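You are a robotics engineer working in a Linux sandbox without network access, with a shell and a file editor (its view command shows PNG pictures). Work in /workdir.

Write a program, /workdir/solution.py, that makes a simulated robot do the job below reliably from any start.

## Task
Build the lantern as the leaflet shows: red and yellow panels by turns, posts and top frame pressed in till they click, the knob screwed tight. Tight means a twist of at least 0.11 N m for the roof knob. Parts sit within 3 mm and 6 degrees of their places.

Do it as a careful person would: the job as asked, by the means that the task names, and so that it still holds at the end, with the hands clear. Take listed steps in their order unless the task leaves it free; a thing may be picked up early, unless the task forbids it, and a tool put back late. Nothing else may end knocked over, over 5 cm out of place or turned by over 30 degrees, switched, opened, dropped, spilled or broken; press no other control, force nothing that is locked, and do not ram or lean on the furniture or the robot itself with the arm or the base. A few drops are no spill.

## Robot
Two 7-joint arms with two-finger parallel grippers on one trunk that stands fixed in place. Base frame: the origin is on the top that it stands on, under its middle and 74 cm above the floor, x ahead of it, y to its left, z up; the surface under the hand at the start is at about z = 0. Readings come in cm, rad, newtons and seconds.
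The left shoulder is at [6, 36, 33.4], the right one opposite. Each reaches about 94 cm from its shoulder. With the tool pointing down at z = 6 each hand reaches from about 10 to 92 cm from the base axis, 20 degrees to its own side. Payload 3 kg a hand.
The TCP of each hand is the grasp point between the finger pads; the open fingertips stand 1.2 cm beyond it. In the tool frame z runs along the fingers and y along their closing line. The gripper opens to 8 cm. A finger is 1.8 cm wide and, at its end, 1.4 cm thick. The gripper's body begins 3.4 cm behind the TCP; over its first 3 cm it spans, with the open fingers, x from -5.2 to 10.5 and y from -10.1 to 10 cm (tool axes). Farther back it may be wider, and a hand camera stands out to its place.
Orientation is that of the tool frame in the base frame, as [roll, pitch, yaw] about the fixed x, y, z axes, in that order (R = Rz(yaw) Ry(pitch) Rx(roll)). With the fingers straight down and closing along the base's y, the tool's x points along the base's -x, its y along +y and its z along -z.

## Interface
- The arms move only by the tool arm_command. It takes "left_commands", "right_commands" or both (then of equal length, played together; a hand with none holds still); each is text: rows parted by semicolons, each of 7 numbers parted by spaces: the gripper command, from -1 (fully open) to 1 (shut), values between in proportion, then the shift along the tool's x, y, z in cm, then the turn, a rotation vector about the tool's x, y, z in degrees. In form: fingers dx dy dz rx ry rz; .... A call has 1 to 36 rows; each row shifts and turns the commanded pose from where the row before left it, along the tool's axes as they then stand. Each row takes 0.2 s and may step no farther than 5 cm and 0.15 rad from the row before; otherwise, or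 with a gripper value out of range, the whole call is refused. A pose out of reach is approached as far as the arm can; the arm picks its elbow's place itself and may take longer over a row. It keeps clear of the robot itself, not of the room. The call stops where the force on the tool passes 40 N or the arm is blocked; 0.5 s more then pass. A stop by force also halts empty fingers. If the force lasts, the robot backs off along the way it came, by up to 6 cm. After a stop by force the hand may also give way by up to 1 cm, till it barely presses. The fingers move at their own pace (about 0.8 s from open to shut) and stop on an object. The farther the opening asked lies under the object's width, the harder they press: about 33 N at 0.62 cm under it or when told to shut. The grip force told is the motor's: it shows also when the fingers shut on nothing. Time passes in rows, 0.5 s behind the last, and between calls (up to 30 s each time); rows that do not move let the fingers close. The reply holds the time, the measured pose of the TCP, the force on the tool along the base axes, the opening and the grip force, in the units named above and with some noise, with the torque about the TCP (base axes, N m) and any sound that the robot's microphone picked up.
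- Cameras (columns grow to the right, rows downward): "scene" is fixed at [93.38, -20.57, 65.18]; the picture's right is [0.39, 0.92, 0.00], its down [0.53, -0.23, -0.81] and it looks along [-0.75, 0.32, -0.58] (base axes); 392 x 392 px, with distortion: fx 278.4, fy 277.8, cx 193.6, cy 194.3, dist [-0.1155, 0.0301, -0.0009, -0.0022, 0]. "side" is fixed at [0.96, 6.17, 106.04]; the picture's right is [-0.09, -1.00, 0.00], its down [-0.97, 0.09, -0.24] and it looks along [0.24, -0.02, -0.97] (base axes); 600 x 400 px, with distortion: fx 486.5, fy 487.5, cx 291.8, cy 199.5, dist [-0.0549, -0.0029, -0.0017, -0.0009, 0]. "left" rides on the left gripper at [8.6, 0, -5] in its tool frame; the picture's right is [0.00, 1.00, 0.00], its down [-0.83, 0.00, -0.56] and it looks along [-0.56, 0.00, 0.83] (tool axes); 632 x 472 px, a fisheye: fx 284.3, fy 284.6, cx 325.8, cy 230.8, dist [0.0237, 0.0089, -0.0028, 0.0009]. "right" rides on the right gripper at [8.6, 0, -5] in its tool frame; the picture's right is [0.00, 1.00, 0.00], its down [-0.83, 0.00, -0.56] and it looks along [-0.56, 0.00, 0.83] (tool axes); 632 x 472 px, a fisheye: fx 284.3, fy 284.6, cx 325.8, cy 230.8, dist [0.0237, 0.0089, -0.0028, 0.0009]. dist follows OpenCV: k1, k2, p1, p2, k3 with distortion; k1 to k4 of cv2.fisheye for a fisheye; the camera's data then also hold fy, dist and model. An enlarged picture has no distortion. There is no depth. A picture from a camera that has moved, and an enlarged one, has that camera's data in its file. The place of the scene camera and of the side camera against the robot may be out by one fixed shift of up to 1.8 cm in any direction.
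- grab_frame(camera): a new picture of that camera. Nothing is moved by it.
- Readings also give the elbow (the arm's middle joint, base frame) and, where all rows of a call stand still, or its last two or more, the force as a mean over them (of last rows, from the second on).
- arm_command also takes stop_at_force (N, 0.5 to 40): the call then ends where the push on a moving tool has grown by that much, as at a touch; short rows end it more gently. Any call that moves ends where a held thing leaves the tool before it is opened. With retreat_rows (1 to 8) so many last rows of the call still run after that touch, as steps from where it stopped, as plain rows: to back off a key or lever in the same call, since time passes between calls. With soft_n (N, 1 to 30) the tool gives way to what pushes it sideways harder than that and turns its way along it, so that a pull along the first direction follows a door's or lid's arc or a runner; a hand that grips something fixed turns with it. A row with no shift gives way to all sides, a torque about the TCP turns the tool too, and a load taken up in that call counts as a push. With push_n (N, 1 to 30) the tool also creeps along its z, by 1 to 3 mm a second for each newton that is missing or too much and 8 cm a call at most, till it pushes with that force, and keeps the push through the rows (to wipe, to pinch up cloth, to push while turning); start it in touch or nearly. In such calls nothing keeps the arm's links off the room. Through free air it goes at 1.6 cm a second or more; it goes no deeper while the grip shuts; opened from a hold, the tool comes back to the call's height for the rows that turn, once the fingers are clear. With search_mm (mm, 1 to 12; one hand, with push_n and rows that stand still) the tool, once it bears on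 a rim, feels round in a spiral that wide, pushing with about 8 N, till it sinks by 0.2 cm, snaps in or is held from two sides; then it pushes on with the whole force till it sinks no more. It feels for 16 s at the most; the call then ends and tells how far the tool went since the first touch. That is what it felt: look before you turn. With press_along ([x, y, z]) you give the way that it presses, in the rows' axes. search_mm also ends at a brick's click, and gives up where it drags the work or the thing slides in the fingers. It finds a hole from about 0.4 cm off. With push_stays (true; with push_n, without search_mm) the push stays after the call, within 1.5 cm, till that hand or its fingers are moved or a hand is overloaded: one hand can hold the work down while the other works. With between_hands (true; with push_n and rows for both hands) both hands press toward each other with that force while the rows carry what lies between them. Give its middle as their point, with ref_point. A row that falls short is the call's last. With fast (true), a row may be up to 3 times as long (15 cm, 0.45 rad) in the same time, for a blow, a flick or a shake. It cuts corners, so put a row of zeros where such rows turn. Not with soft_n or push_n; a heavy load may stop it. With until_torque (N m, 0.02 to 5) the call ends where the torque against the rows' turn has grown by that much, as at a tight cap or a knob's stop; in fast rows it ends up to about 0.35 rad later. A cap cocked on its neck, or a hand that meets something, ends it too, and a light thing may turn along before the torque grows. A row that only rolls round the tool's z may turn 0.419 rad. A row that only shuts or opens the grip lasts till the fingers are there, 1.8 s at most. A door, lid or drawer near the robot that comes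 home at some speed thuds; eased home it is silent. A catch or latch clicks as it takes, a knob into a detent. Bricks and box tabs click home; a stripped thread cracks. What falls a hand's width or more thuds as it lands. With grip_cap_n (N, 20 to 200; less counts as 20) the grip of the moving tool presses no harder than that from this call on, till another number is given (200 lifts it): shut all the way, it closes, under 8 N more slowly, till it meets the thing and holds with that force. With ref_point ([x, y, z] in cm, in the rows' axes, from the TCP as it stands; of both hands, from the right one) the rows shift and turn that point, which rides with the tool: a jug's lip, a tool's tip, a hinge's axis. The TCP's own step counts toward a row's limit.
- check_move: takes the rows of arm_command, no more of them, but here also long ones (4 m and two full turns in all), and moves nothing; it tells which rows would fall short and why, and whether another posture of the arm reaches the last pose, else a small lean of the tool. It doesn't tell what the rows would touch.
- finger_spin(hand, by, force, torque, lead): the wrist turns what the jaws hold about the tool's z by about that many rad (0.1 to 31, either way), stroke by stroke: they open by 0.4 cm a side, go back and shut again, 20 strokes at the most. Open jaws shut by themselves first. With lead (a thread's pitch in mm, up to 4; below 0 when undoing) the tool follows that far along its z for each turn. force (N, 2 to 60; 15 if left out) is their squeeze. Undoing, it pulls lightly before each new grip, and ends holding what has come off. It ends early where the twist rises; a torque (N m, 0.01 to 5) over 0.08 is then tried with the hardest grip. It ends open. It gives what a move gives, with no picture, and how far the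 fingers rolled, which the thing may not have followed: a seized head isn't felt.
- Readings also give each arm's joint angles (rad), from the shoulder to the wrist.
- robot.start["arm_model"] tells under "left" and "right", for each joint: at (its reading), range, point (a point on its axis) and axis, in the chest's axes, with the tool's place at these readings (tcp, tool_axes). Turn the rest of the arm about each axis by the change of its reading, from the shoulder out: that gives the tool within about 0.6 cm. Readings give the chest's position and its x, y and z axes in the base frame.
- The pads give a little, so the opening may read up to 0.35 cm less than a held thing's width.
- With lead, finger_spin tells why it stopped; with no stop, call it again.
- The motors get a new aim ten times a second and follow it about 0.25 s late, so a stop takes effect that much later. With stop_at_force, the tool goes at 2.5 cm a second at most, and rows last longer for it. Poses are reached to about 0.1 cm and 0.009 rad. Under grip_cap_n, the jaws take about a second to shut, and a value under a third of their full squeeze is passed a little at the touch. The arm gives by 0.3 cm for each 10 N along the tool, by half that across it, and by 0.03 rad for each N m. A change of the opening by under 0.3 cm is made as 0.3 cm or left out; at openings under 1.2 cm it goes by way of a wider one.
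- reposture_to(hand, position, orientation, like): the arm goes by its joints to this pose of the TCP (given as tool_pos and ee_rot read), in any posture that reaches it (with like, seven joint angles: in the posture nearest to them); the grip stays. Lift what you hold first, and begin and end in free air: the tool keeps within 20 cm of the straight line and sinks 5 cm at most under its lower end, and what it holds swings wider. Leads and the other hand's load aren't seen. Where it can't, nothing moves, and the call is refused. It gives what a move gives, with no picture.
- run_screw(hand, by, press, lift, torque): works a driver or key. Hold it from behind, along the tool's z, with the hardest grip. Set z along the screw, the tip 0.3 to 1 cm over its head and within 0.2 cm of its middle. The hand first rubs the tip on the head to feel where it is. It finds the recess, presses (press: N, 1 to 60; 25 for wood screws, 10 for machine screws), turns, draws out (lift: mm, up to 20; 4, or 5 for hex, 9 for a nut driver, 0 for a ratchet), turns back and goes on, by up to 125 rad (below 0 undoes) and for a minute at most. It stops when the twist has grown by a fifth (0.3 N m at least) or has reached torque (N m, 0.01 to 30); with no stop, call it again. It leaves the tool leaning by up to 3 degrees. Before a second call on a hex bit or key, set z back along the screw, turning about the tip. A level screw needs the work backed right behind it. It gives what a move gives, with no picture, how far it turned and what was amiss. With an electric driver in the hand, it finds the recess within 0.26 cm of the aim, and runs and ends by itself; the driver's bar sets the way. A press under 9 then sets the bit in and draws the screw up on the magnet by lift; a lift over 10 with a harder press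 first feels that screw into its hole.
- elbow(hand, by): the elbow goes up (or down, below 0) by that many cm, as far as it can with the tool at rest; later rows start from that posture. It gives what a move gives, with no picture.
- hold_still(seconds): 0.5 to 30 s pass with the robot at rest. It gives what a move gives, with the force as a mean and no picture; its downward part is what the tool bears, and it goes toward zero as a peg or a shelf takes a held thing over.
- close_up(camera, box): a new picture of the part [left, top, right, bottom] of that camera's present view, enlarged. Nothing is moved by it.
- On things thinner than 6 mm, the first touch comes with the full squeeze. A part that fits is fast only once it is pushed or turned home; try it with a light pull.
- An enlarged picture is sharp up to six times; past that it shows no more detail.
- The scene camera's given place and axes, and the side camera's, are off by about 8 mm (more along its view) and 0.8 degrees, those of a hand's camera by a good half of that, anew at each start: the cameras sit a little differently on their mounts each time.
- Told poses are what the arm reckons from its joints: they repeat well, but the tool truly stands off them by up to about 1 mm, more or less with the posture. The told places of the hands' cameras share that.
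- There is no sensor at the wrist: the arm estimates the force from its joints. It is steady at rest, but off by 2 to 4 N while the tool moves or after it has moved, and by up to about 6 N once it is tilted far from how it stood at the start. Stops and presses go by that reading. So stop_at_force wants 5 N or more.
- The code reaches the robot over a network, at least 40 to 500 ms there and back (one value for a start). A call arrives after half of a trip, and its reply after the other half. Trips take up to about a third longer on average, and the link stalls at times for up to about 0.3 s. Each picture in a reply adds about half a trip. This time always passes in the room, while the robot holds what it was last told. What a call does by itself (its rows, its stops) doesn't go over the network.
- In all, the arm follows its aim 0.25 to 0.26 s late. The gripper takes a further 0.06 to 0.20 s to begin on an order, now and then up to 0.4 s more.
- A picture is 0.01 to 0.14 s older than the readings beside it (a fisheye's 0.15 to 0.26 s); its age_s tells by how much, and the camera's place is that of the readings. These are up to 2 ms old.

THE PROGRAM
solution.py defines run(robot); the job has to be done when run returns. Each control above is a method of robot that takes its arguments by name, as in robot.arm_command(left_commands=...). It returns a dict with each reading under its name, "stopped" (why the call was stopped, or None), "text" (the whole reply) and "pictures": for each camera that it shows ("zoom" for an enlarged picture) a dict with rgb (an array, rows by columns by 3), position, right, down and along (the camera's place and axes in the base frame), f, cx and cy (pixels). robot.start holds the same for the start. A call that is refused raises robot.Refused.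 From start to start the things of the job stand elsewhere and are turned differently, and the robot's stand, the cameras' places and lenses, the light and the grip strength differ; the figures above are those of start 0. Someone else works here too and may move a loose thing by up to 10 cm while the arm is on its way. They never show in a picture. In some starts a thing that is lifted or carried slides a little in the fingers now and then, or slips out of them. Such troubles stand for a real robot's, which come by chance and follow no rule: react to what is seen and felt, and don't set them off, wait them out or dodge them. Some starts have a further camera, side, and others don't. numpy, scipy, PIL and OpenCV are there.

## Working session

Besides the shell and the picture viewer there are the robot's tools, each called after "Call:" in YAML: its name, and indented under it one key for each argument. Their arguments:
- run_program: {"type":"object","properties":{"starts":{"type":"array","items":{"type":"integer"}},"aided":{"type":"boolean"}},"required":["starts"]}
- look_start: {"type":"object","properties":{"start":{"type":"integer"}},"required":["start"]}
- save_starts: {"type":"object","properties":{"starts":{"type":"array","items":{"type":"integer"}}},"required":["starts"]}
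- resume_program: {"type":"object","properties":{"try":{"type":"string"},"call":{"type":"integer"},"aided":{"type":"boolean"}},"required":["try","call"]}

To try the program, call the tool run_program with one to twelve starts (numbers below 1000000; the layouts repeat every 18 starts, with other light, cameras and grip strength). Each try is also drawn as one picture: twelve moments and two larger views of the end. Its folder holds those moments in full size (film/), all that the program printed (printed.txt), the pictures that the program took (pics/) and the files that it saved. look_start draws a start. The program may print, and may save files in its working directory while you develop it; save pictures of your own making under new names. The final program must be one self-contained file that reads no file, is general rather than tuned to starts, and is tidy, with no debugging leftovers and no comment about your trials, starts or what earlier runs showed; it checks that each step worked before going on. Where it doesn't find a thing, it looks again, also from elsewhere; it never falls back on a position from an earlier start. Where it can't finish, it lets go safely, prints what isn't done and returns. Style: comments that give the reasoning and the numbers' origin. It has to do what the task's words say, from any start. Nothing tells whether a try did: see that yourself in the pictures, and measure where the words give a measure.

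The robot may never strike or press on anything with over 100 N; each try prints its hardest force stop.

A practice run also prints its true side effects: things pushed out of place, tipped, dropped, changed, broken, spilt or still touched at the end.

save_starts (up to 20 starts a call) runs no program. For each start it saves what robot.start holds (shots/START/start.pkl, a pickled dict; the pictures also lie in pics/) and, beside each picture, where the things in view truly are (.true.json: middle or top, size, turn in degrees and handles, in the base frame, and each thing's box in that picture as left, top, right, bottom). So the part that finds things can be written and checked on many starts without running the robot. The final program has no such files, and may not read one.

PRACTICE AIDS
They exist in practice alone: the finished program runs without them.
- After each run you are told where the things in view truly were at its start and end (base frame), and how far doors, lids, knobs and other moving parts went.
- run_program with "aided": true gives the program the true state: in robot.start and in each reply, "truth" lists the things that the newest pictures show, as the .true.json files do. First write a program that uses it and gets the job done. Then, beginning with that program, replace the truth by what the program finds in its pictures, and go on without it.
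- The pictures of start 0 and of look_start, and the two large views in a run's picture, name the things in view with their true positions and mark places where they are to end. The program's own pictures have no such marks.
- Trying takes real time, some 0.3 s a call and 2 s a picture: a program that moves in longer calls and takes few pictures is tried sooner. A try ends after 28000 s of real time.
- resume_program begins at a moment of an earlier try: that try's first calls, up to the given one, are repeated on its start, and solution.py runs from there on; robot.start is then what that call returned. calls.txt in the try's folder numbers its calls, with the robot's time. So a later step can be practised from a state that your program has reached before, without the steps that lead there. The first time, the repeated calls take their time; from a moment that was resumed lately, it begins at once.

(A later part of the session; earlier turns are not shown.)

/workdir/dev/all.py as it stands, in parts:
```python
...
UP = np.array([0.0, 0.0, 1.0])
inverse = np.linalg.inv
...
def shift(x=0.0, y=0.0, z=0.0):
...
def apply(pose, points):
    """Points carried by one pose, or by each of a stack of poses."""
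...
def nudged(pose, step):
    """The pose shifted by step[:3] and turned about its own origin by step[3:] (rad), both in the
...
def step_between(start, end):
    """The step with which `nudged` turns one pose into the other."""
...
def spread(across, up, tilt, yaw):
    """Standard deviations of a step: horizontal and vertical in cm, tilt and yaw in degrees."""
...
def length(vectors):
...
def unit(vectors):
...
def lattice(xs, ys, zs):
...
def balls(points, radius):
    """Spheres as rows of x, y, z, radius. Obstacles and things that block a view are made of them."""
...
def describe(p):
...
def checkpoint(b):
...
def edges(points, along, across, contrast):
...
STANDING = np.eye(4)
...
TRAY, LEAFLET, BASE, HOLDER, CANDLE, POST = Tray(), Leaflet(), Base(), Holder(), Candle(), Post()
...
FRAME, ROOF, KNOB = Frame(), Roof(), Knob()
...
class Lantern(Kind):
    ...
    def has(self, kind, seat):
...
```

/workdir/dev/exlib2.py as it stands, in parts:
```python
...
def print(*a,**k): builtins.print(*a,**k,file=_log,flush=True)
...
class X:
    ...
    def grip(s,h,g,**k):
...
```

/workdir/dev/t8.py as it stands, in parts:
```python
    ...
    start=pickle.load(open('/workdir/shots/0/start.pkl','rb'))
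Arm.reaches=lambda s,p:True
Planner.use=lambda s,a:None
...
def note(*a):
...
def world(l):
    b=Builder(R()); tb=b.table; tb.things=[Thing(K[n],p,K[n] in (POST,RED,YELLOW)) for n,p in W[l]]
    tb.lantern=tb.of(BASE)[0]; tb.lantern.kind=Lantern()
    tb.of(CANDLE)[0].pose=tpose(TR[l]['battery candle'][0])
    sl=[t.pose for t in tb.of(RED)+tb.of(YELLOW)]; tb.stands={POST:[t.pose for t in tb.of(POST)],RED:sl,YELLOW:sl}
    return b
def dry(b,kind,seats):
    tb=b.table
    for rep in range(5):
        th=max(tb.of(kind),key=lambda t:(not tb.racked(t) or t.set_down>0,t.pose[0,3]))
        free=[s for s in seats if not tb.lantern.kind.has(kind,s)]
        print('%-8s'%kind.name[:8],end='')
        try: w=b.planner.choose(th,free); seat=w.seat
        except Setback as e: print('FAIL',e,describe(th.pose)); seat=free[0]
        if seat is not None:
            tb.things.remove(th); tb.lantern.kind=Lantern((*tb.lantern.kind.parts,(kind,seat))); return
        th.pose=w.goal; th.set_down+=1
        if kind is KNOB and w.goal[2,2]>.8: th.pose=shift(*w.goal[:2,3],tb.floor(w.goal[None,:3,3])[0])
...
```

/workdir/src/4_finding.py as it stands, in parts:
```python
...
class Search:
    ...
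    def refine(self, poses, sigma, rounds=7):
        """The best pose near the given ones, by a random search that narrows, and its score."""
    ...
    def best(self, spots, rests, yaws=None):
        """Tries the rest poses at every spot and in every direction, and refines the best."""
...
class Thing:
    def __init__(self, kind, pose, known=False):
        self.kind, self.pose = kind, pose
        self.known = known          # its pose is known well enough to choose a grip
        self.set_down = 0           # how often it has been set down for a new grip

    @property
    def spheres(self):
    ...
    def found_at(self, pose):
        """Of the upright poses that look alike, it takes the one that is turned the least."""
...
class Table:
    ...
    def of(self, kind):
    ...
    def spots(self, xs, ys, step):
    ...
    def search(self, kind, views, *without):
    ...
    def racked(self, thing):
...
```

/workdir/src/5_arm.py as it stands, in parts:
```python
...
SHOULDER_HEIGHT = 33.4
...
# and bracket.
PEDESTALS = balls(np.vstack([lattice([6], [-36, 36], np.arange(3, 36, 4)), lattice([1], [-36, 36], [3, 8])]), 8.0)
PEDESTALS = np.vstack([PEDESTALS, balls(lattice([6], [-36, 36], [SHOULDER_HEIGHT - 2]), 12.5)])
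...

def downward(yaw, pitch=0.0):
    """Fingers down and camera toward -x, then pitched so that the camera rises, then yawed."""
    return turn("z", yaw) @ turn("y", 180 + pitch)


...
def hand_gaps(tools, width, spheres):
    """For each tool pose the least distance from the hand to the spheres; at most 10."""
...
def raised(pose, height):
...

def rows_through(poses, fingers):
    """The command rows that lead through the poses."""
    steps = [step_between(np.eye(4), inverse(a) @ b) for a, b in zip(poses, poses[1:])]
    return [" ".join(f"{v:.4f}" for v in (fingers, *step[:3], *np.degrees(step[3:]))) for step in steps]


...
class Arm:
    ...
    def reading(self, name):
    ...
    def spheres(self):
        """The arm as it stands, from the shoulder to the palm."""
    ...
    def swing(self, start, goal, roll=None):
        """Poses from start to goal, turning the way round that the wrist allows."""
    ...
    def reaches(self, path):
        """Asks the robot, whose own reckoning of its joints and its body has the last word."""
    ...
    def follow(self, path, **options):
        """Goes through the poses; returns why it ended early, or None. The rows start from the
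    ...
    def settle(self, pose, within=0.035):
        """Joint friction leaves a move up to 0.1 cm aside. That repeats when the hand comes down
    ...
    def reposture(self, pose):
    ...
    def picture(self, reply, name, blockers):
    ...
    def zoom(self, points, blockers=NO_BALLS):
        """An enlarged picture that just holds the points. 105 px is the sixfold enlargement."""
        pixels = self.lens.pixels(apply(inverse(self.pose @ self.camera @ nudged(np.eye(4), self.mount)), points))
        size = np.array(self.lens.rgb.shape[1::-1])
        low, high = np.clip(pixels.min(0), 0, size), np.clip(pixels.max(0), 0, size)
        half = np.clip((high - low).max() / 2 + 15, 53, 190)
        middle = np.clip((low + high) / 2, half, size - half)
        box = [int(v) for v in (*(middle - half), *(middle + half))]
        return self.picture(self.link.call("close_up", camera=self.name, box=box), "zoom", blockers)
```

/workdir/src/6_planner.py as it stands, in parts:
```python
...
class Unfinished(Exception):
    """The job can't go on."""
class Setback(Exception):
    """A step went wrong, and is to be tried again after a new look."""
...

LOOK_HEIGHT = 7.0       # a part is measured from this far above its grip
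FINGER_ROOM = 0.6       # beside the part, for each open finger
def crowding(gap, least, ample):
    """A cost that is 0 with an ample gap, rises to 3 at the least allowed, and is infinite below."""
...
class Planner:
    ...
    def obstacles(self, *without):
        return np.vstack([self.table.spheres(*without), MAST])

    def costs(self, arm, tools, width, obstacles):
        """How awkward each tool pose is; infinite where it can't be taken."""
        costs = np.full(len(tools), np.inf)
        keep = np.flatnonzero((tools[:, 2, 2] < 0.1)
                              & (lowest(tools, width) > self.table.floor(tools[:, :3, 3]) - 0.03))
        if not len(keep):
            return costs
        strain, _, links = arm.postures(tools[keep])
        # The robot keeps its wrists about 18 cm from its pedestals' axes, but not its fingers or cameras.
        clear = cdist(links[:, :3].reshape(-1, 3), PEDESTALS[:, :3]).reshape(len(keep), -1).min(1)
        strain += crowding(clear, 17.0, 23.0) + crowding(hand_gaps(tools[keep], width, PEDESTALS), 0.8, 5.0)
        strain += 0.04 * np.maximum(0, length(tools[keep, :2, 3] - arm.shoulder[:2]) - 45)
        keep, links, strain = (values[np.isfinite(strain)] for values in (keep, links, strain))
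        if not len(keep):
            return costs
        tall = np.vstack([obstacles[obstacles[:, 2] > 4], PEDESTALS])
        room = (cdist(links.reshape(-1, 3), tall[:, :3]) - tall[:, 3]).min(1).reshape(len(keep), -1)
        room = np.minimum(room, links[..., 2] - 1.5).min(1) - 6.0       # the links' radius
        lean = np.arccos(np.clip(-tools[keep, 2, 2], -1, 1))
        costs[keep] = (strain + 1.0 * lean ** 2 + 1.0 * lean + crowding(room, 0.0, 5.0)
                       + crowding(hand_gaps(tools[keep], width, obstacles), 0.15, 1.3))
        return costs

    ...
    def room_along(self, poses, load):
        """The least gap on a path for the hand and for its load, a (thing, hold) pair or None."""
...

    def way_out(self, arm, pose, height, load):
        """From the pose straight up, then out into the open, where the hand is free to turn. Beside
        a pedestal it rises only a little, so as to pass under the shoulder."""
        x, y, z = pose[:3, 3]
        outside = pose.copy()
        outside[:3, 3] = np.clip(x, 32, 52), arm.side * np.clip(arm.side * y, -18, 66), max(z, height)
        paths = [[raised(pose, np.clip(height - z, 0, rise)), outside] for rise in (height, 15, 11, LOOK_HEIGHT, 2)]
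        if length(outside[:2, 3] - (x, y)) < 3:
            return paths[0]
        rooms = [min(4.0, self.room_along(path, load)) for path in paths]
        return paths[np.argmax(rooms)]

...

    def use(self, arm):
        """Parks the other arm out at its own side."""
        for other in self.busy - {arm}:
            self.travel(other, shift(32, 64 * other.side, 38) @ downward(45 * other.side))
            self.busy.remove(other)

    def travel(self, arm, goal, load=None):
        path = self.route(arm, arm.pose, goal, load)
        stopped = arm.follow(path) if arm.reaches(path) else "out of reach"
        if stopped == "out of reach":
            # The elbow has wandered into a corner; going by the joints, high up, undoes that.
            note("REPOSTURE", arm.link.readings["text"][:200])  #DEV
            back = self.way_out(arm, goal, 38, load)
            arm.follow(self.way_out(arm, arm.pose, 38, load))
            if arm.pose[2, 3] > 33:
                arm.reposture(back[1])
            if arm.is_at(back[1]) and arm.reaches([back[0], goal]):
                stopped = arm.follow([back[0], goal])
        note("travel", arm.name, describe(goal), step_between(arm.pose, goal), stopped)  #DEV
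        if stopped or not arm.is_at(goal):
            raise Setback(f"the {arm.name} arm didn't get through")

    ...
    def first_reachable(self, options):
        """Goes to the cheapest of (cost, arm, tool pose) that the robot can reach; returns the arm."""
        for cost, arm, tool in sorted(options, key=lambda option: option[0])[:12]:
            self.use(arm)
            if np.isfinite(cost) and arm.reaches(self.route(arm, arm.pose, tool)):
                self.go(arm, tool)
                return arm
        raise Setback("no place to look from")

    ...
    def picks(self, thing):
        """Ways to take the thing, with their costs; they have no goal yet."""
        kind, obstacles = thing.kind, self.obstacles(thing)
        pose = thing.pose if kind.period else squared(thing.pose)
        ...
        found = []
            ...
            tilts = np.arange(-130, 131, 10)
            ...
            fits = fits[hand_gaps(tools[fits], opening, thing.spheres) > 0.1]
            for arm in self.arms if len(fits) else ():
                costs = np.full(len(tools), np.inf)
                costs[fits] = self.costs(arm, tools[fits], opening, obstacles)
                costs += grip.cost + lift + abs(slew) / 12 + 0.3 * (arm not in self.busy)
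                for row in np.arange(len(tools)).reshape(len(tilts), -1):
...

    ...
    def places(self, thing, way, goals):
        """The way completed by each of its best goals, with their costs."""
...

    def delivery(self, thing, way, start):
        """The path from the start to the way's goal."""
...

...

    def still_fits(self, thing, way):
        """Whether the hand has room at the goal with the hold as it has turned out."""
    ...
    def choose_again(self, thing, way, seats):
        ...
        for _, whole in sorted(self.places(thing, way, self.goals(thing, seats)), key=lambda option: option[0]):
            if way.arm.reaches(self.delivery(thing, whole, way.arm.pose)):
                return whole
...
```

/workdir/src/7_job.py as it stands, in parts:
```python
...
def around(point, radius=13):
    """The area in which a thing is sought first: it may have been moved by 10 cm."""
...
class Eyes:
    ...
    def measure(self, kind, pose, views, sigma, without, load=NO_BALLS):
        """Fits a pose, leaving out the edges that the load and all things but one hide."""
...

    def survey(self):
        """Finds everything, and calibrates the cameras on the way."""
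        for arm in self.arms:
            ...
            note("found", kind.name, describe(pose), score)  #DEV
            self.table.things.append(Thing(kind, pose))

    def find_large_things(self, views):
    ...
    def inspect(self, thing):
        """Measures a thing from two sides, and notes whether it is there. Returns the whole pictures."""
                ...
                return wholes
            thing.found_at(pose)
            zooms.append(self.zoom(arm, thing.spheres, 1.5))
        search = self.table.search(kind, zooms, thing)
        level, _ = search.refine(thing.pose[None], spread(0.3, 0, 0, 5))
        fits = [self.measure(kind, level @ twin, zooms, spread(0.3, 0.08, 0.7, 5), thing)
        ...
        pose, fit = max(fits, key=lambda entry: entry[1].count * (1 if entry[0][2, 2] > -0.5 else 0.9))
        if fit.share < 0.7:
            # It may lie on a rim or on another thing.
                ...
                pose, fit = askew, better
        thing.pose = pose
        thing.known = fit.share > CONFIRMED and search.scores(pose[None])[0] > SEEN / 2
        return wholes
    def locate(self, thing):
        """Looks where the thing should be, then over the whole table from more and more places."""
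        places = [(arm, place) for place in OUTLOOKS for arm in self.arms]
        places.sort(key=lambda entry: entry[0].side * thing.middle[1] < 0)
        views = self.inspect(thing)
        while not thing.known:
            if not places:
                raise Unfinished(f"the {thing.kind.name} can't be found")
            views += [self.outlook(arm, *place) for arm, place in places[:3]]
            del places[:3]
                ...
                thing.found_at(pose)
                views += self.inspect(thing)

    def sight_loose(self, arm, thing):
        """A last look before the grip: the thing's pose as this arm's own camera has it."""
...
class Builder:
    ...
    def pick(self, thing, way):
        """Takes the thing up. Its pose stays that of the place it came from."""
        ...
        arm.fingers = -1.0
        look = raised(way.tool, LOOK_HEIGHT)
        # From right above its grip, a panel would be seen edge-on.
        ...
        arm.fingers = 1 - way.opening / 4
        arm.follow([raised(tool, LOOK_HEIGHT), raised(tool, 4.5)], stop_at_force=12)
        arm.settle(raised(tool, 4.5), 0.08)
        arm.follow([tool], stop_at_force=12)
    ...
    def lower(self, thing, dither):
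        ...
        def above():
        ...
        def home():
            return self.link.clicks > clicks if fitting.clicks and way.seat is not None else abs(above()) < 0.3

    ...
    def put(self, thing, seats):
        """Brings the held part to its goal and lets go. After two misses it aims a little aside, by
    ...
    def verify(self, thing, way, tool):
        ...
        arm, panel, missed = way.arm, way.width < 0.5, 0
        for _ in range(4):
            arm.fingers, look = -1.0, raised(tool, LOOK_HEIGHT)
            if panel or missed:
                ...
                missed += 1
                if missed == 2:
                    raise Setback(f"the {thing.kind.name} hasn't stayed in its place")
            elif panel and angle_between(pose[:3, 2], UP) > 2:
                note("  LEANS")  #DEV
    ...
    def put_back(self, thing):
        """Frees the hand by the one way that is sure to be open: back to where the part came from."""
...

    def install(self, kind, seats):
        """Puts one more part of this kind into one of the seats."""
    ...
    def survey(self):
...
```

```bash
cd /workdir; cp -r src src_bak1; python3 - <<'E'
def sub(p, old, new, cnt=1):
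    s=open(p).read(); assert old in s, (p, old); open(p,'w').write(s.replace(old,new) if cnt==0 else s.replace(old,new,cnt))
def between(p, a, b, new):
    s=open(p).read(); i=s.index(a); j=s.index(b,i); open(p,'w').write(s[:i]+new+s[j:])
A='src/5_arm.py'; P='src/6_planner.py'; J='src/7_job.py'; F='src/4_finding.py'
between(A,"PEDESTALS = balls(np.vstack","\n\ndef downward",'''PEDESTALS = np.vstack([balls(lattice([6], [-36, 36], np.arange(3, 36, 4)), 8.0), balls(lattice([1], [-36, 36], [3, 8]), 8.0),
                       balls(lattice([6], [-36, 36], [SHOULDER_HEIGHT - 2]), 12.1)])
MAST = np.vstack([balls(lattice([0], [0], [2, 3]), 5.6), balls(lattice([0], [0], [7]), 3.5),
                  balls(lattice(np.arange(-9, 3, 1.5), [-1.5, 1.5], [10]), 2.0),
                  balls(np.linspace([-2.4, 0, 12], [-9.3, 1.3, 60], 25), 3.0)])
''')
between(A,'        """An enlarged picture that just holds','        middle = np.clip((low','''        """An enlarged picture that holds the points. It shows at most 50 px to the cm, as the
        models are true only to about 0.03 cm, and at most the sixfold size (a box of 105 px)."""
        local = apply(inverse(self.pose @ self.camera @ nudged(np.eye(4), self.mount)), points)
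        pixels, size = self.lens.pixels(local), np.array(self.lens.rgb.shape[1::-1])
        low, high = np.clip(pixels.min(0), 0, size), np.clip(pixels.max(0), 0, size)
        finest = size[0] / 2 * self.lens.picture["f"] / length(local.mean(0)) / 50
        half = np.clip(max((high - low).max() / 2 + 15, finest), 53, 190)
''')
sub(F,'''        self.set_down = 0           # how often it has been set down for a new grip
''','''        self.set_down = 0           # how often it has been set down for a new grip
        self.failed = []            # the arms and tool poses with which it went wrong
''')
sub(P,'''        return np.vstack([self.table.spheres(*without), MAST])''','''        """Things that have been seen only from afar may stand 0.5 cm off."""
        return np.vstack([MAST] + [thing.spheres + [0, 0, 0, 0.5 * (not thing.known)]
                                   for thing in self.table.things if thing not in without])''')
sub(P,'''        strain += crowding(clear, 17.0, 23.0) + crowding(hand_gaps(tools[keep], width, PEDESTALS), 0.8, 5.0)''',
'''        strain += 3 * np.clip((23 - clear) / 6, 0, 1.6) ** 2
        strain += crowding(hand_gaps(tools[keep], width, PEDESTALS), 1.2, 5.0)''')
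sub(P,"tall = np.vstack([obstacles[obstacles[:, 2] > 4], PEDESTALS])","tall = obstacles[obstacles[:, 2] > 4]")
between(P,"    def way_out(self","    def use(self",'''    def ways_out(self, arm, pose, height, load):
        """Paths from the pose up and out into the open, where the hand is free to turn; the
        roomiest first. Beside a pedestal the hand may have to rise only a little, or to back off
        along its fingers, so as to pass under the shoulder."""
        paths = []
        for rise, back in ((height, 0), (11, 0), (3, 9), (7, 0), (3, 4), (0, 4), (0, 0))[:5 if load else 7]:
            lifted = raised(pose, np.clip(height - pose[2, 3], 0, rise))
            clear = lifted @ shift(0, 0, -back)
            x, y, z = clear[:3, 3]
            outside = clear.copy()
            outside[:3, 3] = np.clip(x, 32, 52), arm.side * np.clip(arm.side * y, -18, 66), max(z, height)
            paths.append([lifted, clear, outside] if back else [lifted, outside])
            if pose[0, 3] > 24:
                return paths
        rooms = np.array([min(3.0, self.room_along(path, load)) for path in paths])
        return [paths[k] for k in np.argsort(-rooms, kind="stable")[:4] if rooms[k] > min(0.8, rooms.max() - 0.1)]

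    def routes(self, arm, start, goal, load=None):
        """Routes at the least height that keeps 2 cm clear on the way across. At 26 cm a held post
        passes over the standing ones, and the fingers over the knob."""
        roll = arm.reading("joint angles")[6] if np.allclose(start, arm.pose) else None
        for height in (26, 32, 40):
            outs, backs = (self.ways_out(arm, end, height, load) for end in (start, goal))
            if self.room_along([outs[0][-1], *arm.swing(outs[0][-1], backs[0][-1], roll)], load) > 2.0:
                break
        return [[*out, *arm.swing(out[-1], back[-1], roll), *back[-2::-1], goal] for out in outs for back in backs][:8]

    def route(self, arm, goal, load=None):
        """The first route from where the arm stands that the robot confirms, or None."""
        return next((path for path in self.routes(arm, arm.pose, goal, load) if arm.reaches(path)), None)

''')
between(P,"    def travel(self","        note(\"travel\"",'''    def travel(self, arm, goal, load=None):
        path = self.route(arm, goal, load)
        stopped = arm.follow(path) if path else "out of reach"
        if stopped == "out of reach":
            # The elbow has wandered into a corner; going by the joints, high up, undoes that.
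            note("REPOSTURE", arm.link.readings["text"][:200])  #DEV
            outs = self.ways_out(arm, arm.pose, 38, load)
            arm.follow(next((out for out in outs if arm.reaches(out)), outs[0]))
            if arm.pose[2, 3] > 33:
                arm.reposture(self.ways_out(arm, goal, 38, load)[0][-1])
            path = self.route(arm, goal, load)
            stopped = arm.follow(path) if path else stopped
''')
sub(P,"if np.isfinite(cost) and arm.reaches(self.route(arm, arm.pose, tool)):","if np.isfinite(cost) and self.route(arm, tool):")
between(P,"    def delivery(self","    def still_fits",'''    def delivers(self, thing, way, approach):
        """Whether the robot can go on from the end of the approach to the way's goal."""
        paths = self.routes(way.arm, approach[-1], way.goal @ inverse(way.hold), (thing, way.hold))
        return any(way.arm.reaches(approach + path) for path in paths)

    def choose(self, thing, seats):
        """The cheapest way to move the thing that the robot confirms, or None. Goals are worked out
        only for the picks that come to the front of the queue."""
        goals, order = self.goals(thing, seats), itertools.count()
        queue = [(cost, next(order), 0, way) for cost, way in self.picks(thing)]
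        heapq.heapify(queue)
        refused = []        # tool poses that the robot can't reach; those like them are put off
        while queue and len(refused) < 40:
            cost, _, delay, way = heapq.heappop(queue)
            arm, ends = way.arm, [way.tool] + ([] if way.goal is None else [way.goal @ inverse(way.hold)])
            apart = [length(step_between(end, pose) * [0.1, 0.1, 0.1, 1, 1, 1])
                     for other, pose in refused + 3 * thing.failed if other is arm for end in ends]
            doubt = 0.7 * sum(gap < 0.45 for gap in apart)
            if min(apart, default=1) < 1e-6:
                continue
            if doubt > delay:
                heapq.heappush(queue, (cost + doubt - delay, next(order), doubt, way))
            elif way.goal is None:
                for extra, whole in self.places(thing, way, goals):
                    heapq.heappush(queue, (cost + extra, next(order), delay, whole))
            else:
                self.use(arm)
                paths = (path + [way.tool] for path in self.routes(arm, arm.pose, backed(way.tool, LOOK_DISTANCE)))
                approach = next((path for path in paths if arm.reaches(path)), None)
                if approach and self.delivers(thing, way, approach):
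                    note("WAY", round(cost, 1), arm.name, describe(way.tool), "->", describe(ends[1]), way.seat is not None, way.width)  #DEV
                    return way
                note(" way?", round(cost, 1), arm.name, describe(way.tool), "->", describe(ends[1]), bool(approach), arm.link.readings["text"][:170])  #DEV
                refused.append((arm, ends[bool(approach)]))
        return None

''')
sub(P,"if way.arm.reaches(self.delivery(thing, whole, way.arm.pose)):","if self.delivers(thing, whole, [way.arm.pose]):")
sub(P,"LOOK_HEIGHT = 7.0       # a part is measured from this far above its grip","LOOK_DISTANCE = 7.0     # a part is measured from this far before its grip")
sub(A,'''def rows_through(''','''def backed(tool, distance):
    """The tool pose drawn back, halfway between straight up and along its fingers."""
    return shift(*distance * unit(UP - tool[:3, 2])) @ tool


def rows_through(''')
sub(P,'''                costs[fits] = self.costs(arm, tools[fits], opening, obstacles)
''','''                costs[fits] = self.costs(arm, tools[fits], opening, obstacles) + on_the_way
''')
sub(P,'''            for arm in self.arms if len(fits) else ():
''','''            if not len(fits):
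                continue
            gaps = [hand_gaps(np.array([backed(tool, distance) for tool in tools[fits]]), opening, obstacles)
                    for distance in (2.0, 4.5, LOOK_DISTANCE)]
            on_the_way = crowding(np.min(gaps, axis=0), 0.15, 0.6)
            for arm in self.arms:
''')
sub(J,"look = raised(way.tool, LOOK_HEIGHT)","look = backed(way.tool, LOOK_DISTANCE)")
sub(J,'''        arm.follow([raised(tool, LOOK_HEIGHT), raised(tool, 4.5)], stop_at_force=12)
        arm.settle(raised(tool, 4.5), 0.08)''','''        arm.follow([backed(tool, LOOK_DISTANCE), backed(tool, 4.5)], stop_at_force=12)
        arm.settle(backed(tool, 4.5), 0.08)''')
sub(J,"LOOK_HEIGHT","LOOK_DISTANCE",0)
between(J,"        level, _ = search.refine(thing.pose[None], spread(0.3, 0, 0, 5))","        if fit.share < 0.7:",'''        # Colours hardly tell a small part's rests apart, so each likely one is tried on the edges.
        found = [search.best(self.table.spots(*around(thing.middle, 2.5), 0.5), [rest]) for rest in kind.rests]
        fits = [self.measure(kind, level @ twin, zooms, spread(0.3, 0.08, 0.7, 5), thing)
                for level, score in found if score > max(other for _, other in found) - 0.3
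                for twin in (STANDING, *kind.twins)]
        pose, fit = max(fits, key=lambda entry: entry[1].count * entry[1].share * (1 if entry[0][2, 2] > -0.5 else 0.85))
''')
sub(J,"        thing.pose = pose\n        thing.known = fit.share","        thing.found_at(pose)\n        thing.known = fit.share")
sub(J,'''            self.table.things.append(Thing(kind, pose))
        self.table.lantern''','''            self.table.things.append(Thing(kind, pose, known=kind in (TRAY, LEAFLET)))
        self.table.lantern''')
between(J,"    def install(self","    def survey(self):\n        for _ in range(4)",'''    def move(self, thing, seats):
        """Moves the thing into one of the seats, or else to a place that allows a better grip.
        Returns False if there is no way to take it."""
        way = None
        try:
            for stray in (self.table.lantern, thing):
                if not stray.known and not self.eyes.locate(stray):
                    raise Unfinished(f"the {stray.kind.name} can't be found")
            way = self.planner.choose(thing, seats)
            if way is None:
                thing.known = False
                return False
            self.pick(thing, way)
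            self.put(thing, seats)
        except Setback as setback:
            print(f"Trying again: {setback}.")
            note("SETBACK", setback)  #DEV
            if self.held:
                self.put_back(thing)
            if way:
                thing.failed.append((way.arm, way.tool))
            thing.known = False
        return True

    def install(self, kind, seats):
        """Puts one more part of this kind into one of the seats."""
        free = [seat for seat in seats if not self.table.lantern.kind.has(kind, seat)]
        for _ in range(10):
            # Taking the farthest first frees the racks' far places for those that need a new grip.
            thing = max(self.table.of(kind), key=lambda t: (not self.table.racked(t) or t.set_down > 0, t.pose[0, 3]))
            note("=====", kind.name, describe(thing.pose), self.link.readings["clock"], "call", self.link.count); checkpoint(self)  #DEV
            if not self.move(thing, free):
                # A small part may stand in the hand's way.
                near = [other for other in self.table.things if other is not thing
                        and other.kind in (HOLDER, CANDLE, KNOB) and length(other.middle - thing.middle) < 22]
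                if near:
                    self.move(min(near, key=lambda other: length(other.middle - thing.middle)), [])
            if thing not in self.table.things:
                return
        raise Unfinished(f"the {kind.name} couldn't be put in")

''')
sub(J,'''        """Looks where the thing should be, then over the whole table from more and more places."""''','''        """Looks where the thing should be, then over the whole table from more and more places.
        Returns whether it was found."""''')
sub(J,'''        while not thing.known:
            if not places:
                raise Unfinished(f"the {thing.kind.name} can't be found")
''','''        while places and not thing.known:
''')
sub(J,'''                views += self.inspect(thing)
''','''                views += self.inspect(thing)
        return thing.known
''')
sub(J,'''                if missed == 2:
                    raise Setback(f"the {thing.kind.name} hasn't stayed in its place")
''','''                if missed == 3:
                    raise Setback(f"the {thing.kind.name} hasn't stayed in its place")
''')
sub(J,"for _ in range(4):\n            arm.fingers, look","for _ in range(5):\n            arm.fingers, look")
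sub(J,"else abs(above()) < 0.3","else abs(above()) < min(0.3, 0.6 * fitting.depth)")
E
sed -i 's/^Arm.reaches=lambda s,p:True/Arm.reaches=lambda s,p:True/; s/try: w=b.planner.choose(th,free); seat=w.seat/try: w=b.planner.choose(th,free); seat=w.seat/; s/except Setback as e: print/except AttributeError as e: print/; s/K\[n\] in (POST,RED,YELLOW))/K[n] in (POST,RED,YELLOW,TRAY,LEAFLET,BASE))/' dev/t8.py; time python3 dev/t8.py 0 3 | cut -c1-170
```

```text
LAYOUT 0
candle h   1 WAY 9.2 left (0.72 23.80 3.75 t40.0 h-120 y60) -> (31.68 5.33 4.95 t40.0 h-32 y148) True 4.5
candle     2 WAY 2.5 right (10.70 21.00 4.70 t20.0 h-73 y107) -> (31.68 5.33 6.20 t20.0 h-92 y88) True 3.6
post       5 WAY 1.1 right (38.66 -30.42 10.60 t10.0 h15 y15) -> (26.41 2.47 11.20 t10.0 h163 y163) True 1.2
post       9 WAY 1.4 left (34.46 -30.39 10.60 t0.0 h-45 y135) -> (31.52 -0.66 11.20 t0.0 h-152 y28) True 1.2
post      10 WAY 1.4 left (30.26 -30.37 10.60 t0.0 h135 y-45) -> (36.96 8.20 11.20 t0.0 h28 y-152) True 1.2
post      12 WAY 1.7 left (26.06 -30.35 10.60 t10.0 h45 y-135) -> (36.80 2.20 11.20 t10.0 h118 y-62) True 1.2
post      13 WAY 2.2 left (21.86 -30.32 10.60 t20.0 h30 y-150) -> (31.84 11.33 11.20 t20.0 h-32 y148) True 1.2
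post      14 WAY 3.9 left (17.66 -30.30 10.60 t30.0 h30 y-150) -> (26.57 8.47 11.20 t30.0 h-92 y88) True 1.2
red pane  14 WAY 2.5 left (35.79 40.60 10.30 t0.0 h91 y-89) -> (34.16 0.77 10.90 t0.0 h28 y-152) True 0.3
red pane  15 WAY 13.3 left (23.19 40.43 11.60 t40.0 h1 y1) -> (35.79 40.60 11.60 t40.0 h1 y1) False 4.4
red pane  15 WAY 2.8 left (35.79 40.60 10.30 t0.0 h91 y-89) -> (34.40 9.76 10.90 t0.0 h148 y-32) True 0.3
red pane  16 WAY 19.0 right (18.99 40.37 11.60 t20.0 h1 y-179) -> (35.79 40.60 11.60 t20.0 h-179 y1) False 4.4
red pane  16 WAY 3.1 left (35.79 40.60 10.30 t0.0 h91 y-89) -> (26.49 5.47 10.90 t0.0 h-92 y88) True 0.3
yellow p  16 WAY 1.2 left (39.99 40.66 10.30 t0.0 h-89 y91) -> (36.88 5.20 10.90 t0.0 h88 y-92) True 0.3
yellow p  16 WAY 2.9 right (31.59 40.55 10.90 t10.0 h-89 y91) -> (28.97 0.90 11.50 t10.0 h-32 y148) True 0.3
yellow p  17 WAY 3.9 right (27.39 40.49 10.30 t10.0 h-89 y-89) -> (29.21 9.90 10.90 t10.0 h-152 y-152) True 0.3
top fram  17 WAY 1.4 left (34.57 25.96 4.30 t20.0 h-12 y-12) -> (31.68 5.33 16.10 t20.0 h-77 y-77) True 2.2
roof      18 WAY 0.8 left (31.71 -16.36 5.35 t0.0 h-67 y113) -> (31.68 5.33 18.35 t0.0 h-137 y43) True 3.0
knob      24 WAY 13.5 left (16.88 -19.72 2.93 t33.2 h53 y-103) -> (28.78 33.00 2.36 t50.4 h17 y15) False 2.55
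knob      25 WAY 1.8 right (28.00 33.00 2.05 t0.0 h-135 y45) -> (31.68 5.33 20.29 t0.0 h-62 y118) True 2.55
LAYOUT 3
candle h  27 WAY 1.7 left (9.55 -3.15 3.10 t0.0 h-49 y131) -> (33.50 -0.38 4.30 t0.0 h-150 y30) True 4.5
candle    28 WAY 0.7 left (46.90 44.30 4.70 t0.0 h-75 y105) -> (33.50 -0.38 6.20 t0.0 h-165 y15) True 3.6
post      31 WAY 0.5 right (43.14 -36.60 10.60 t10.0 h-1 y179) -> (28.33 -3.42 11.20 t10.0 h60 y-120) True 1.2
post      34 WAY 1.1 right (38.94 -36.53 10.60 t20.0 h-1 y179) -> (33.55 -6.38 11.20 t20.0 h45 y-135) True 1.2
post      38 WAY 1.8 right (34.74 -36.47 10.60 t20.0 h-1 y-1) -> (28.28 2.58 11.20 t20.0 h60 y60) True 1.2
post      40 WAY 1.8 left (30.54 -36.41 10.60 t0.0 h-1 y179) -> (33.46 5.62 11.20 t0.0 h-135 y45) True 1.2
post      41 WAY 2.1 left (26.34 -36.35 10.60 t10.0 h29 y-151) -> (38.68 2.65 11.20 t10.0 h135 y-45) True 1.2
post      43 WAY 2.9 left (22.15 -36.29 10.60 t20.0 h14 y-166) -> (38.72 -3.35 11.20 t20.0 h90 y-90) True 1.2
red pane  43 WAY 1.6 left (39.26 34.38 10.30 t0.0 h90 y-90) -> (28.31 -0.42 10.90 t0.0 h90 y-90) True 0.3
red pane  43 WAY 3.6 right (26.66 34.41 10.30 t0.0 h90 y-90) -> (36.13 -4.86 10.90 t0.0 h30 y-150) True 0.3
red pane  44 WAY 13.0 right (22.46 34.42 10.90 t10.0 h-0 y180) -> (39.26 34.38 10.90 t10.0 h180 y-0) False 4.4
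red pane  44 WAY 1.6 left (39.26 34.38 10.30 t0.0 h90 y-90) -> (36.07 4.13 10.90 t0.0 h-30 y150) True 0.3
yellow p  44 WAY 0.7 left (43.46 34.37 10.30 t0.0 h90 y-90) -> (30.87 4.10 10.90 t0.0 h-150 y30) True 0.3
yellow p  45 WAY 2.0 right (35.06 34.39 10.30 t0.0 h-90 y90) -> (30.94 -4.90 10.90 t0.0 h-30 y150) True 0.3
yellow p  45 WAY 1.7 right (30.86 34.40 10.30 t0.0 h-90 y90) -> (38.70 -0.35 10.90 t0.0 h-90 y90) True 0.3
top fram  46 WAY 0.8 left (36.73 20.85 4.30 t10.0 h-30 y150) -> (33.50 -0.38 16.10 t10.0 h165 y-15) True 2.2
roof      47 WAY 0.9 right (36.67 -22.54 5.35 t10.0 h18 y18) -> (33.50 -0.38 18.35 t10.0 h-165 y-165) True 3.0
knob      48 WAY 1.7 left (22.05 -23.96 2.05 t0.0 h3 y-177) -> (33.50 -0.38 20.29 t0.0 h150 y-30) True 2.55
real	0m49.795s
user	0m47.752s
sys	0m0.278s
```

```bash
cd /workdir; python3 dev/build.py
```

```text
1979 lines
```

Call:
run_program:
  starts: [36,52,50,45]
  aided: true

```text
start 36: the program ran to its end; ended at 697 s after 989 calls; force stops 0; side effects: none; picture: runs/031_start36/film.png
truly, at the start (base frame, cm): lantern base middle [31.3, 5.1, 1.2], turned -92.0 degrees; candle holder middle [0.1, 24.0, 1.4], turned 71.0 degrees; battery candle middle [10.7, 21.0, 3.5], turned 16.0 degrees; fish panel middle [19.4, 40.5, 6.1], turned -90.0 degrees; blossom panel middle [28.1, 40.5, 6.1], turned -90.0 degrees; fish panel middle [23.6, 40.5, 6.1], turned -90.0 degrees; blossom panel middle [32.3, 40.5, 6.1], turned -90.0 degrees; fish panel middle [36.5, 40.5, 6.1], turned -90.0 degrees; blossom panel middle [40.4, 40.5, 6.1], turned -90.0 degrees; lantern roof middle [31.5, -16.3, 2.9], turned -90.0 degrees; lantern post middle [17.6, -30.7, 6.7], turned -90.0 degrees; lantern post middle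 [21.8, -30.6, 6.7], turned -90.0 degrees; lantern post middle [26.0, -30.6, 6.7], turned -90.0 degrees; lantern post middle [30.2, -30.6, 6.7], turned -90.0 degrees; lantern post middle [34.4, -30.6, 6.7], turned -90.0 degrees; lantern post middle [38.6, -30.6, 6.7], turned -90.0 degrees
truly, at the end (base frame, cm): lantern base middle [31.3, 5.1, 1.2], turned -92.0 degrees; candle holder middle [0.1, 24.0, 1.4], turned 71.0 degrees; battery candle middle [40.1, -50.9, 3.5], turned 62.0 degrees; fish panel middle [19.4, 40.5, 6.1], turned -90.0 degrees; blossom panel middle [28.1, 40.5, 6.1], turned -90.0 degrees; fish panel middle [23.6, 40.5, 6.1], turned -90.0 degrees; blossom panel middle [32.3, 40.5, 6.1], turned -90.0 degrees; fish panel middle [36.5, 40.5, 6.1], turned -90.0 degrees; blossom panel middle [40.4, 40.5, 6.1], turned -90.0 degrees; lantern roof middle [31.5, -16.3, 2.9], turned -90.0 degrees; lantern post middle [17.6, -30.7, 6.7], turned -90.0 degrees; lantern post middle [21.8, -30.6, 6.7], turned -90.0 degrees; lantern post middle [26.0, -30.6, 6.7], turned -90.0 degrees; lantern post middle [30.2, -30.6, 6.7], turned -90.0 degrees; lantern post middle [34.4, -30.6, 6.7], turned -90.0 degrees; lantern post middle [38.6, -30.6, 6.7], turned -90.0 degrees
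Stopped, as the candle holder couldn't be put in. Not put in: candle holder, candle, post, post, post, post, post, post, red panel, red panel, red panel, yellow panel, yellow panel, yellow panel, top frame, roof, knob.

start 52: the program ran to its end; ended at 400 s after 271 calls; force stops 0; side effects: none; picture: runs/031_start52/film.png
truly, at the start (base frame, cm): lantern base middle [39.0, 0.0, 1.2], turned -90.0 degrees; candle holder middle [25.4, -2.7, 1.4], turned -48.0 degrees; battery candle middle [14.7, 24.1, 3.5], turned 100.0 degrees; fish panel middle [26.7, 35.2, 6.1], turned -88.0 degrees; blossom panel middle [35.3, 35.5, 6.1], turned -88.0 degrees; fish panel middle [30.9, 35.3, 6.1], turned -88.0 degrees; blossom panel middle [39.5, 35.6, 6.1], turned -88.0 degrees; fish panel middle [43.7, 35.7, 6.1], turned -88.0 degrees; blossom panel middle [47.7, 35.8, 6.1], turned -88.0 degrees; lantern roof middle [42.0, -21.1, 2.9], turned -91.0 degrees; lantern post middle [27.8, -35.2, 6.7], turned -91.0 degrees; lantern post middle [32.0, -35.2, 6.7], turned -91.0 degrees; lantern post middle [36.2, -35.3, 6.7], turned -91.0 degrees; lantern post middle [40.4, -35.4, 6.7], turned -91.0 degrees; lantern post middle [44.6, -35.5, 6.7], turned -91.0 degrees; lantern post middle [48.8, -35.5, 6.7], turned -91.0 degrees
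truly, at the end (base frame, cm): lantern base middle [39.0, 0.0, 1.2], turned -90.0 degrees; candle holder middle [21.5, 10.6, 1.4], turned 86.0 degrees; battery candle middle [34.1, -54.1, 3.5], turned 127.0 degrees; fish panel middle [26.7, 35.2, 6.1], turned -88.0 degrees; blossom panel middle [35.3, 35.5, 6.1], turned -88.0 degrees; fish panel middle [30.9, 35.3, 6.1], turned -88.0 degrees; blossom panel middle [39.5, 35.6, 6.1], turned -88.0 degrees; fish panel middle [43.7, 35.7, 6.1], turned -88.0 degrees; blossom panel middle [47.7, 35.8, 6.1], turned -88.0 degrees; lantern roof middle [42.0, -21.1, 2.9], turned -91.0 degrees; lantern post middle [27.8, -35.2, 6.7], turned -91.0 degrees; lantern post middle [32.0, -35.2, 6.7], turned -91.0 degrees; lantern post middle [36.2, -35.3, 6.7], turned -91.0 degrees; lantern post middle [40.4, -35.4, 6.7], turned -91.0 degrees; lantern post middle [44.6, -35.5, 6.7], turned -91.0 degrees; lantern post middle [48.8, -35.5, 6.7], turned -91.0 degrees
Trying again: the candle holder slipped out.
Stopped, as the candle holder couldn't be put in. Not put in: candle holder, candle, post, post, post, post, post, post, red panel, red panel, red panel, yellow panel, yellow panel, yellow panel, top frame, roof, knob.

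start 50: the program ran to its end; ended at 713 s after 476 calls; force stops 0; side effects: none; picture: runs/031_start50/film.png
truly, at the start (base frame, cm): lantern base middle [35.4, -10.0, 1.2], turned -98.0 degrees; candle holder middle [57.1, 15.3, 1.4], turned 140.0 degrees; battery candle middle [12.1, 8.0, 3.5], turned 154.0 degrees; fish panel middle [24.4, 25.5, 6.1], turned -90.0 degrees; blossom panel middle [33.0, 25.5, 6.1], turned -90.0 degrees; fish panel middle [28.6, 25.5, 6.1], turned -90.0 degrees; blossom panel middle [37.2, 25.5, 6.1], turned -90.0 degrees; fish panel middle [41.4, 25.5, 6.1], turned -90.0 degrees; blossom panel middle [45.4, 25.5, 6.1], turned -90.0 degrees; lantern roof middle [29.4, -32.8, 2.9], turned -165.0 degrees; lantern post middle [22.5, -46.5, 6.7], turned -90.0 degrees; lantern post middle [26.7, -46.5, 6.7], turned -90.0 degrees; lantern post middle [30.9, -46.5, 6.7], turned -90.0 degrees; lantern post middle [35.1, -46.5, 6.7], turned -90.0 degrees; lantern post middle [39.3, -46.5, 6.7], turned -90.0 degrees; lantern post middle [43.5, -46.5, 6.7], turned -90.0 degrees
truly, at the end (base frame, cm): lantern base middle [35.5, -10.2, 1.2], turned -96.0 degrees; candle holder middle [35.4, -10.2, 2.6], turned -98.0 degrees; battery candle middle [35.5, -10.1, 5.0], turned -157.0 degrees; fish panel middle [24.4, 25.5, 6.1], turned -90.0 degrees; blossom panel middle [33.1, 25.5, 6.1], turned -90.0 degrees; fish panel middle [28.6, 25.5, 6.1], turned -90.0 degrees; blossom panel middle [37.3, 25.5, 6.1], turned -90.0 degrees; fish panel middle [25.2, -8.9, 1.6], turned -96.0 degrees; blossom panel middle [45.4, 25.5, 6.1], turned -90.0 degrees; lantern roof middle [29.3, -32.8, 2.9], turned -165.0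 degrees; lantern post middle [30.0, -12.6, 7.3], turned 24.0 degrees; lantern post middle [40.9, -7.8, 7.3], turned -6.0 degrees; lantern post middle [40.3, -13.7, 7.3], turned -37.0 degrees; lantern post middle [34.8, -16.1, 7.3], turned -53.0 degrees; lantern post middle [30.6, -6.6, 7.3], turned -23.0 degrees; lantern post middle [36.1, -4.2, 7.3], turned -82.0 degrees
Trying again: the red panel slipped out.
Stopped, as the red panel couldn't be put in. Not put in: red panel, red panel, red panel, yellow panel, yellow panel, yellow panel, top frame, roof, knob.

start 45: the program ran to its end; ended at 893 s after 524 calls; force stops 0; side effects: none; picture: runs/031_start45/film.png
truly, at the start (base frame, cm): lantern base middle [27.5, 5.7, 1.2], turned -88.0 degrees; candle holder middle [9.4, 20.1, 1.4], turned -74.0 degrees; battery candle middle [12.9, -0.9, 3.5], turned -32.0 degrees; fish panel middle [19.4, 40.5, 6.1], turned -90.0 degrees; blossom panel middle [28.1, 40.5, 6.1], turned -90.0 degrees; fish panel middle [23.6, 40.5, 6.1], turned -90.0 degrees; blossom panel middle [32.3, 40.5, 6.1], turned -90.0 degrees; fish panel middle [36.5, 40.5, 6.1], turned -90.0 degrees; blossom panel middle [40.4, 40.5, 6.1], turned -90.0 degrees; lantern roof middle [31.5, -17.2, 2.9], turned -90.0 degrees; lantern post middle [17.5, -31.5, 6.7], turned -90.0 degrees; lantern post middle [21.7, -31.5, 6.7], turned -90.0 degrees; lantern post middle [25.9, -31.5, 6.7], turned -90.0 degrees; lantern post middle [30.1, -31.5, 6.7], turned -90.0 degrees; lantern post middle [34.3, -31.5, 6.7], turned -90.0 degrees; lantern post middle [38.5, -31.5, 6.7], turned -90.0 degrees
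truly, at the end (base frame, cm): lantern base middle [27.5, 5.5, 1.2], turned -89.0 degrees; candle holder middle [27.5, 5.5, 2.6], turned -157.0 degrees; battery candle middle [27.6, 5.5, 5.0], turned -43.0 degrees; fish panel middle [19.4, 40.5, 6.1], turned -90.0 degrees; blossom panel middle [28.0, 40.5, 6.1], turned -90.0 degrees; fish panel middle [30.1, 10.1, 6.7], turned 151.0 degrees; blossom panel middle [32.3, 40.5, 6.1], turned -90.0 degrees; fish panel middle [30.2, 1.1, 6.7], turned -148.0 degrees; blossom panel middle [40.3, 40.5, 6.1], turned -90.0 degrees; lantern roof middle [31.5, -17.2, 2.9], turned -90.0 degrees; lantern post middle [22.2, 8.4, 7.3], turned 166.0 degrees; lantern post middle [27.3, 11.5, 7.3], turned -149.0 degrees; lantern post middle [32.6, 8.7, 7.3], turned 166.0 degrees; lantern post middle [32.8, 2.7, 7.3], turned 121.0 degrees; lantern post middle [22.4, 2.4, 7.3], turned -44.0 degrees; lantern post middle [27.6, -0.5, 7.3], turned -57.0 degrees
Trying again: the red panel isn't where it was.
Stopped, as the red panel can't be found. Not put in: red panel, yellow panel, yellow panel, yellow panel, top frame, roof, knob.
```

```bash
cd /workdir; for d in runs/031*; do echo $d; tail -1 $d/log.txt | cut -c1-100; grep -E "SETBACK|REPOST|LEANS|left the tool|thud|crack" $d/log.txt | cut -c1-200 | head -20; done
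```

```text
runs/031_start36
1725 travel left (32.00 64.00 38.00 t0.0 h-135 y45) [ 0.1    0.02   0.     0.001  0.004 -0.   ] None
runs/031_start45
 932 travel left (32.00 64.00 38.00 t0.0 h-135 y45) [-0.03  -0.03   0.08   0.002 -0.007 -0.005] None
 581 SETBACK the red panel isn't where it was
runs/031_start50
 779 travel left (32.00 64.00 38.00 t0.0 h-135 y45) [ 0.3    0.02  -0.02   0.001  0.001 -0.003] None
 617    ! 363 arm_command ['stopped in row 3 (left hand): the held thing left the tool; the commanded pose is now the measured one']
 617 SETBACK the red panel slipped out
runs/031_start52
 401 travel right (32.00 -64.00 38.00 t0.0 h135 y-45) [-0.02  -0.11  -0.09   0.003  0.004 -0.002] No
 132    ! 89 arm_command ['heard: thud', 'stopped in row 7 (left hand): the held thing left the tool; the commanded pose is now the measured one']
 132 travel left (38.97 0.01 7.30 t0.0 h-135 y45) [ 12.539   2.608 -18.728   0.002  -0.01   -2.745] stopped in row 7 (left hand): the held thing left the tool; the commanded pose is now the measured o
 132 SETBACK the candle holder slipped out
```

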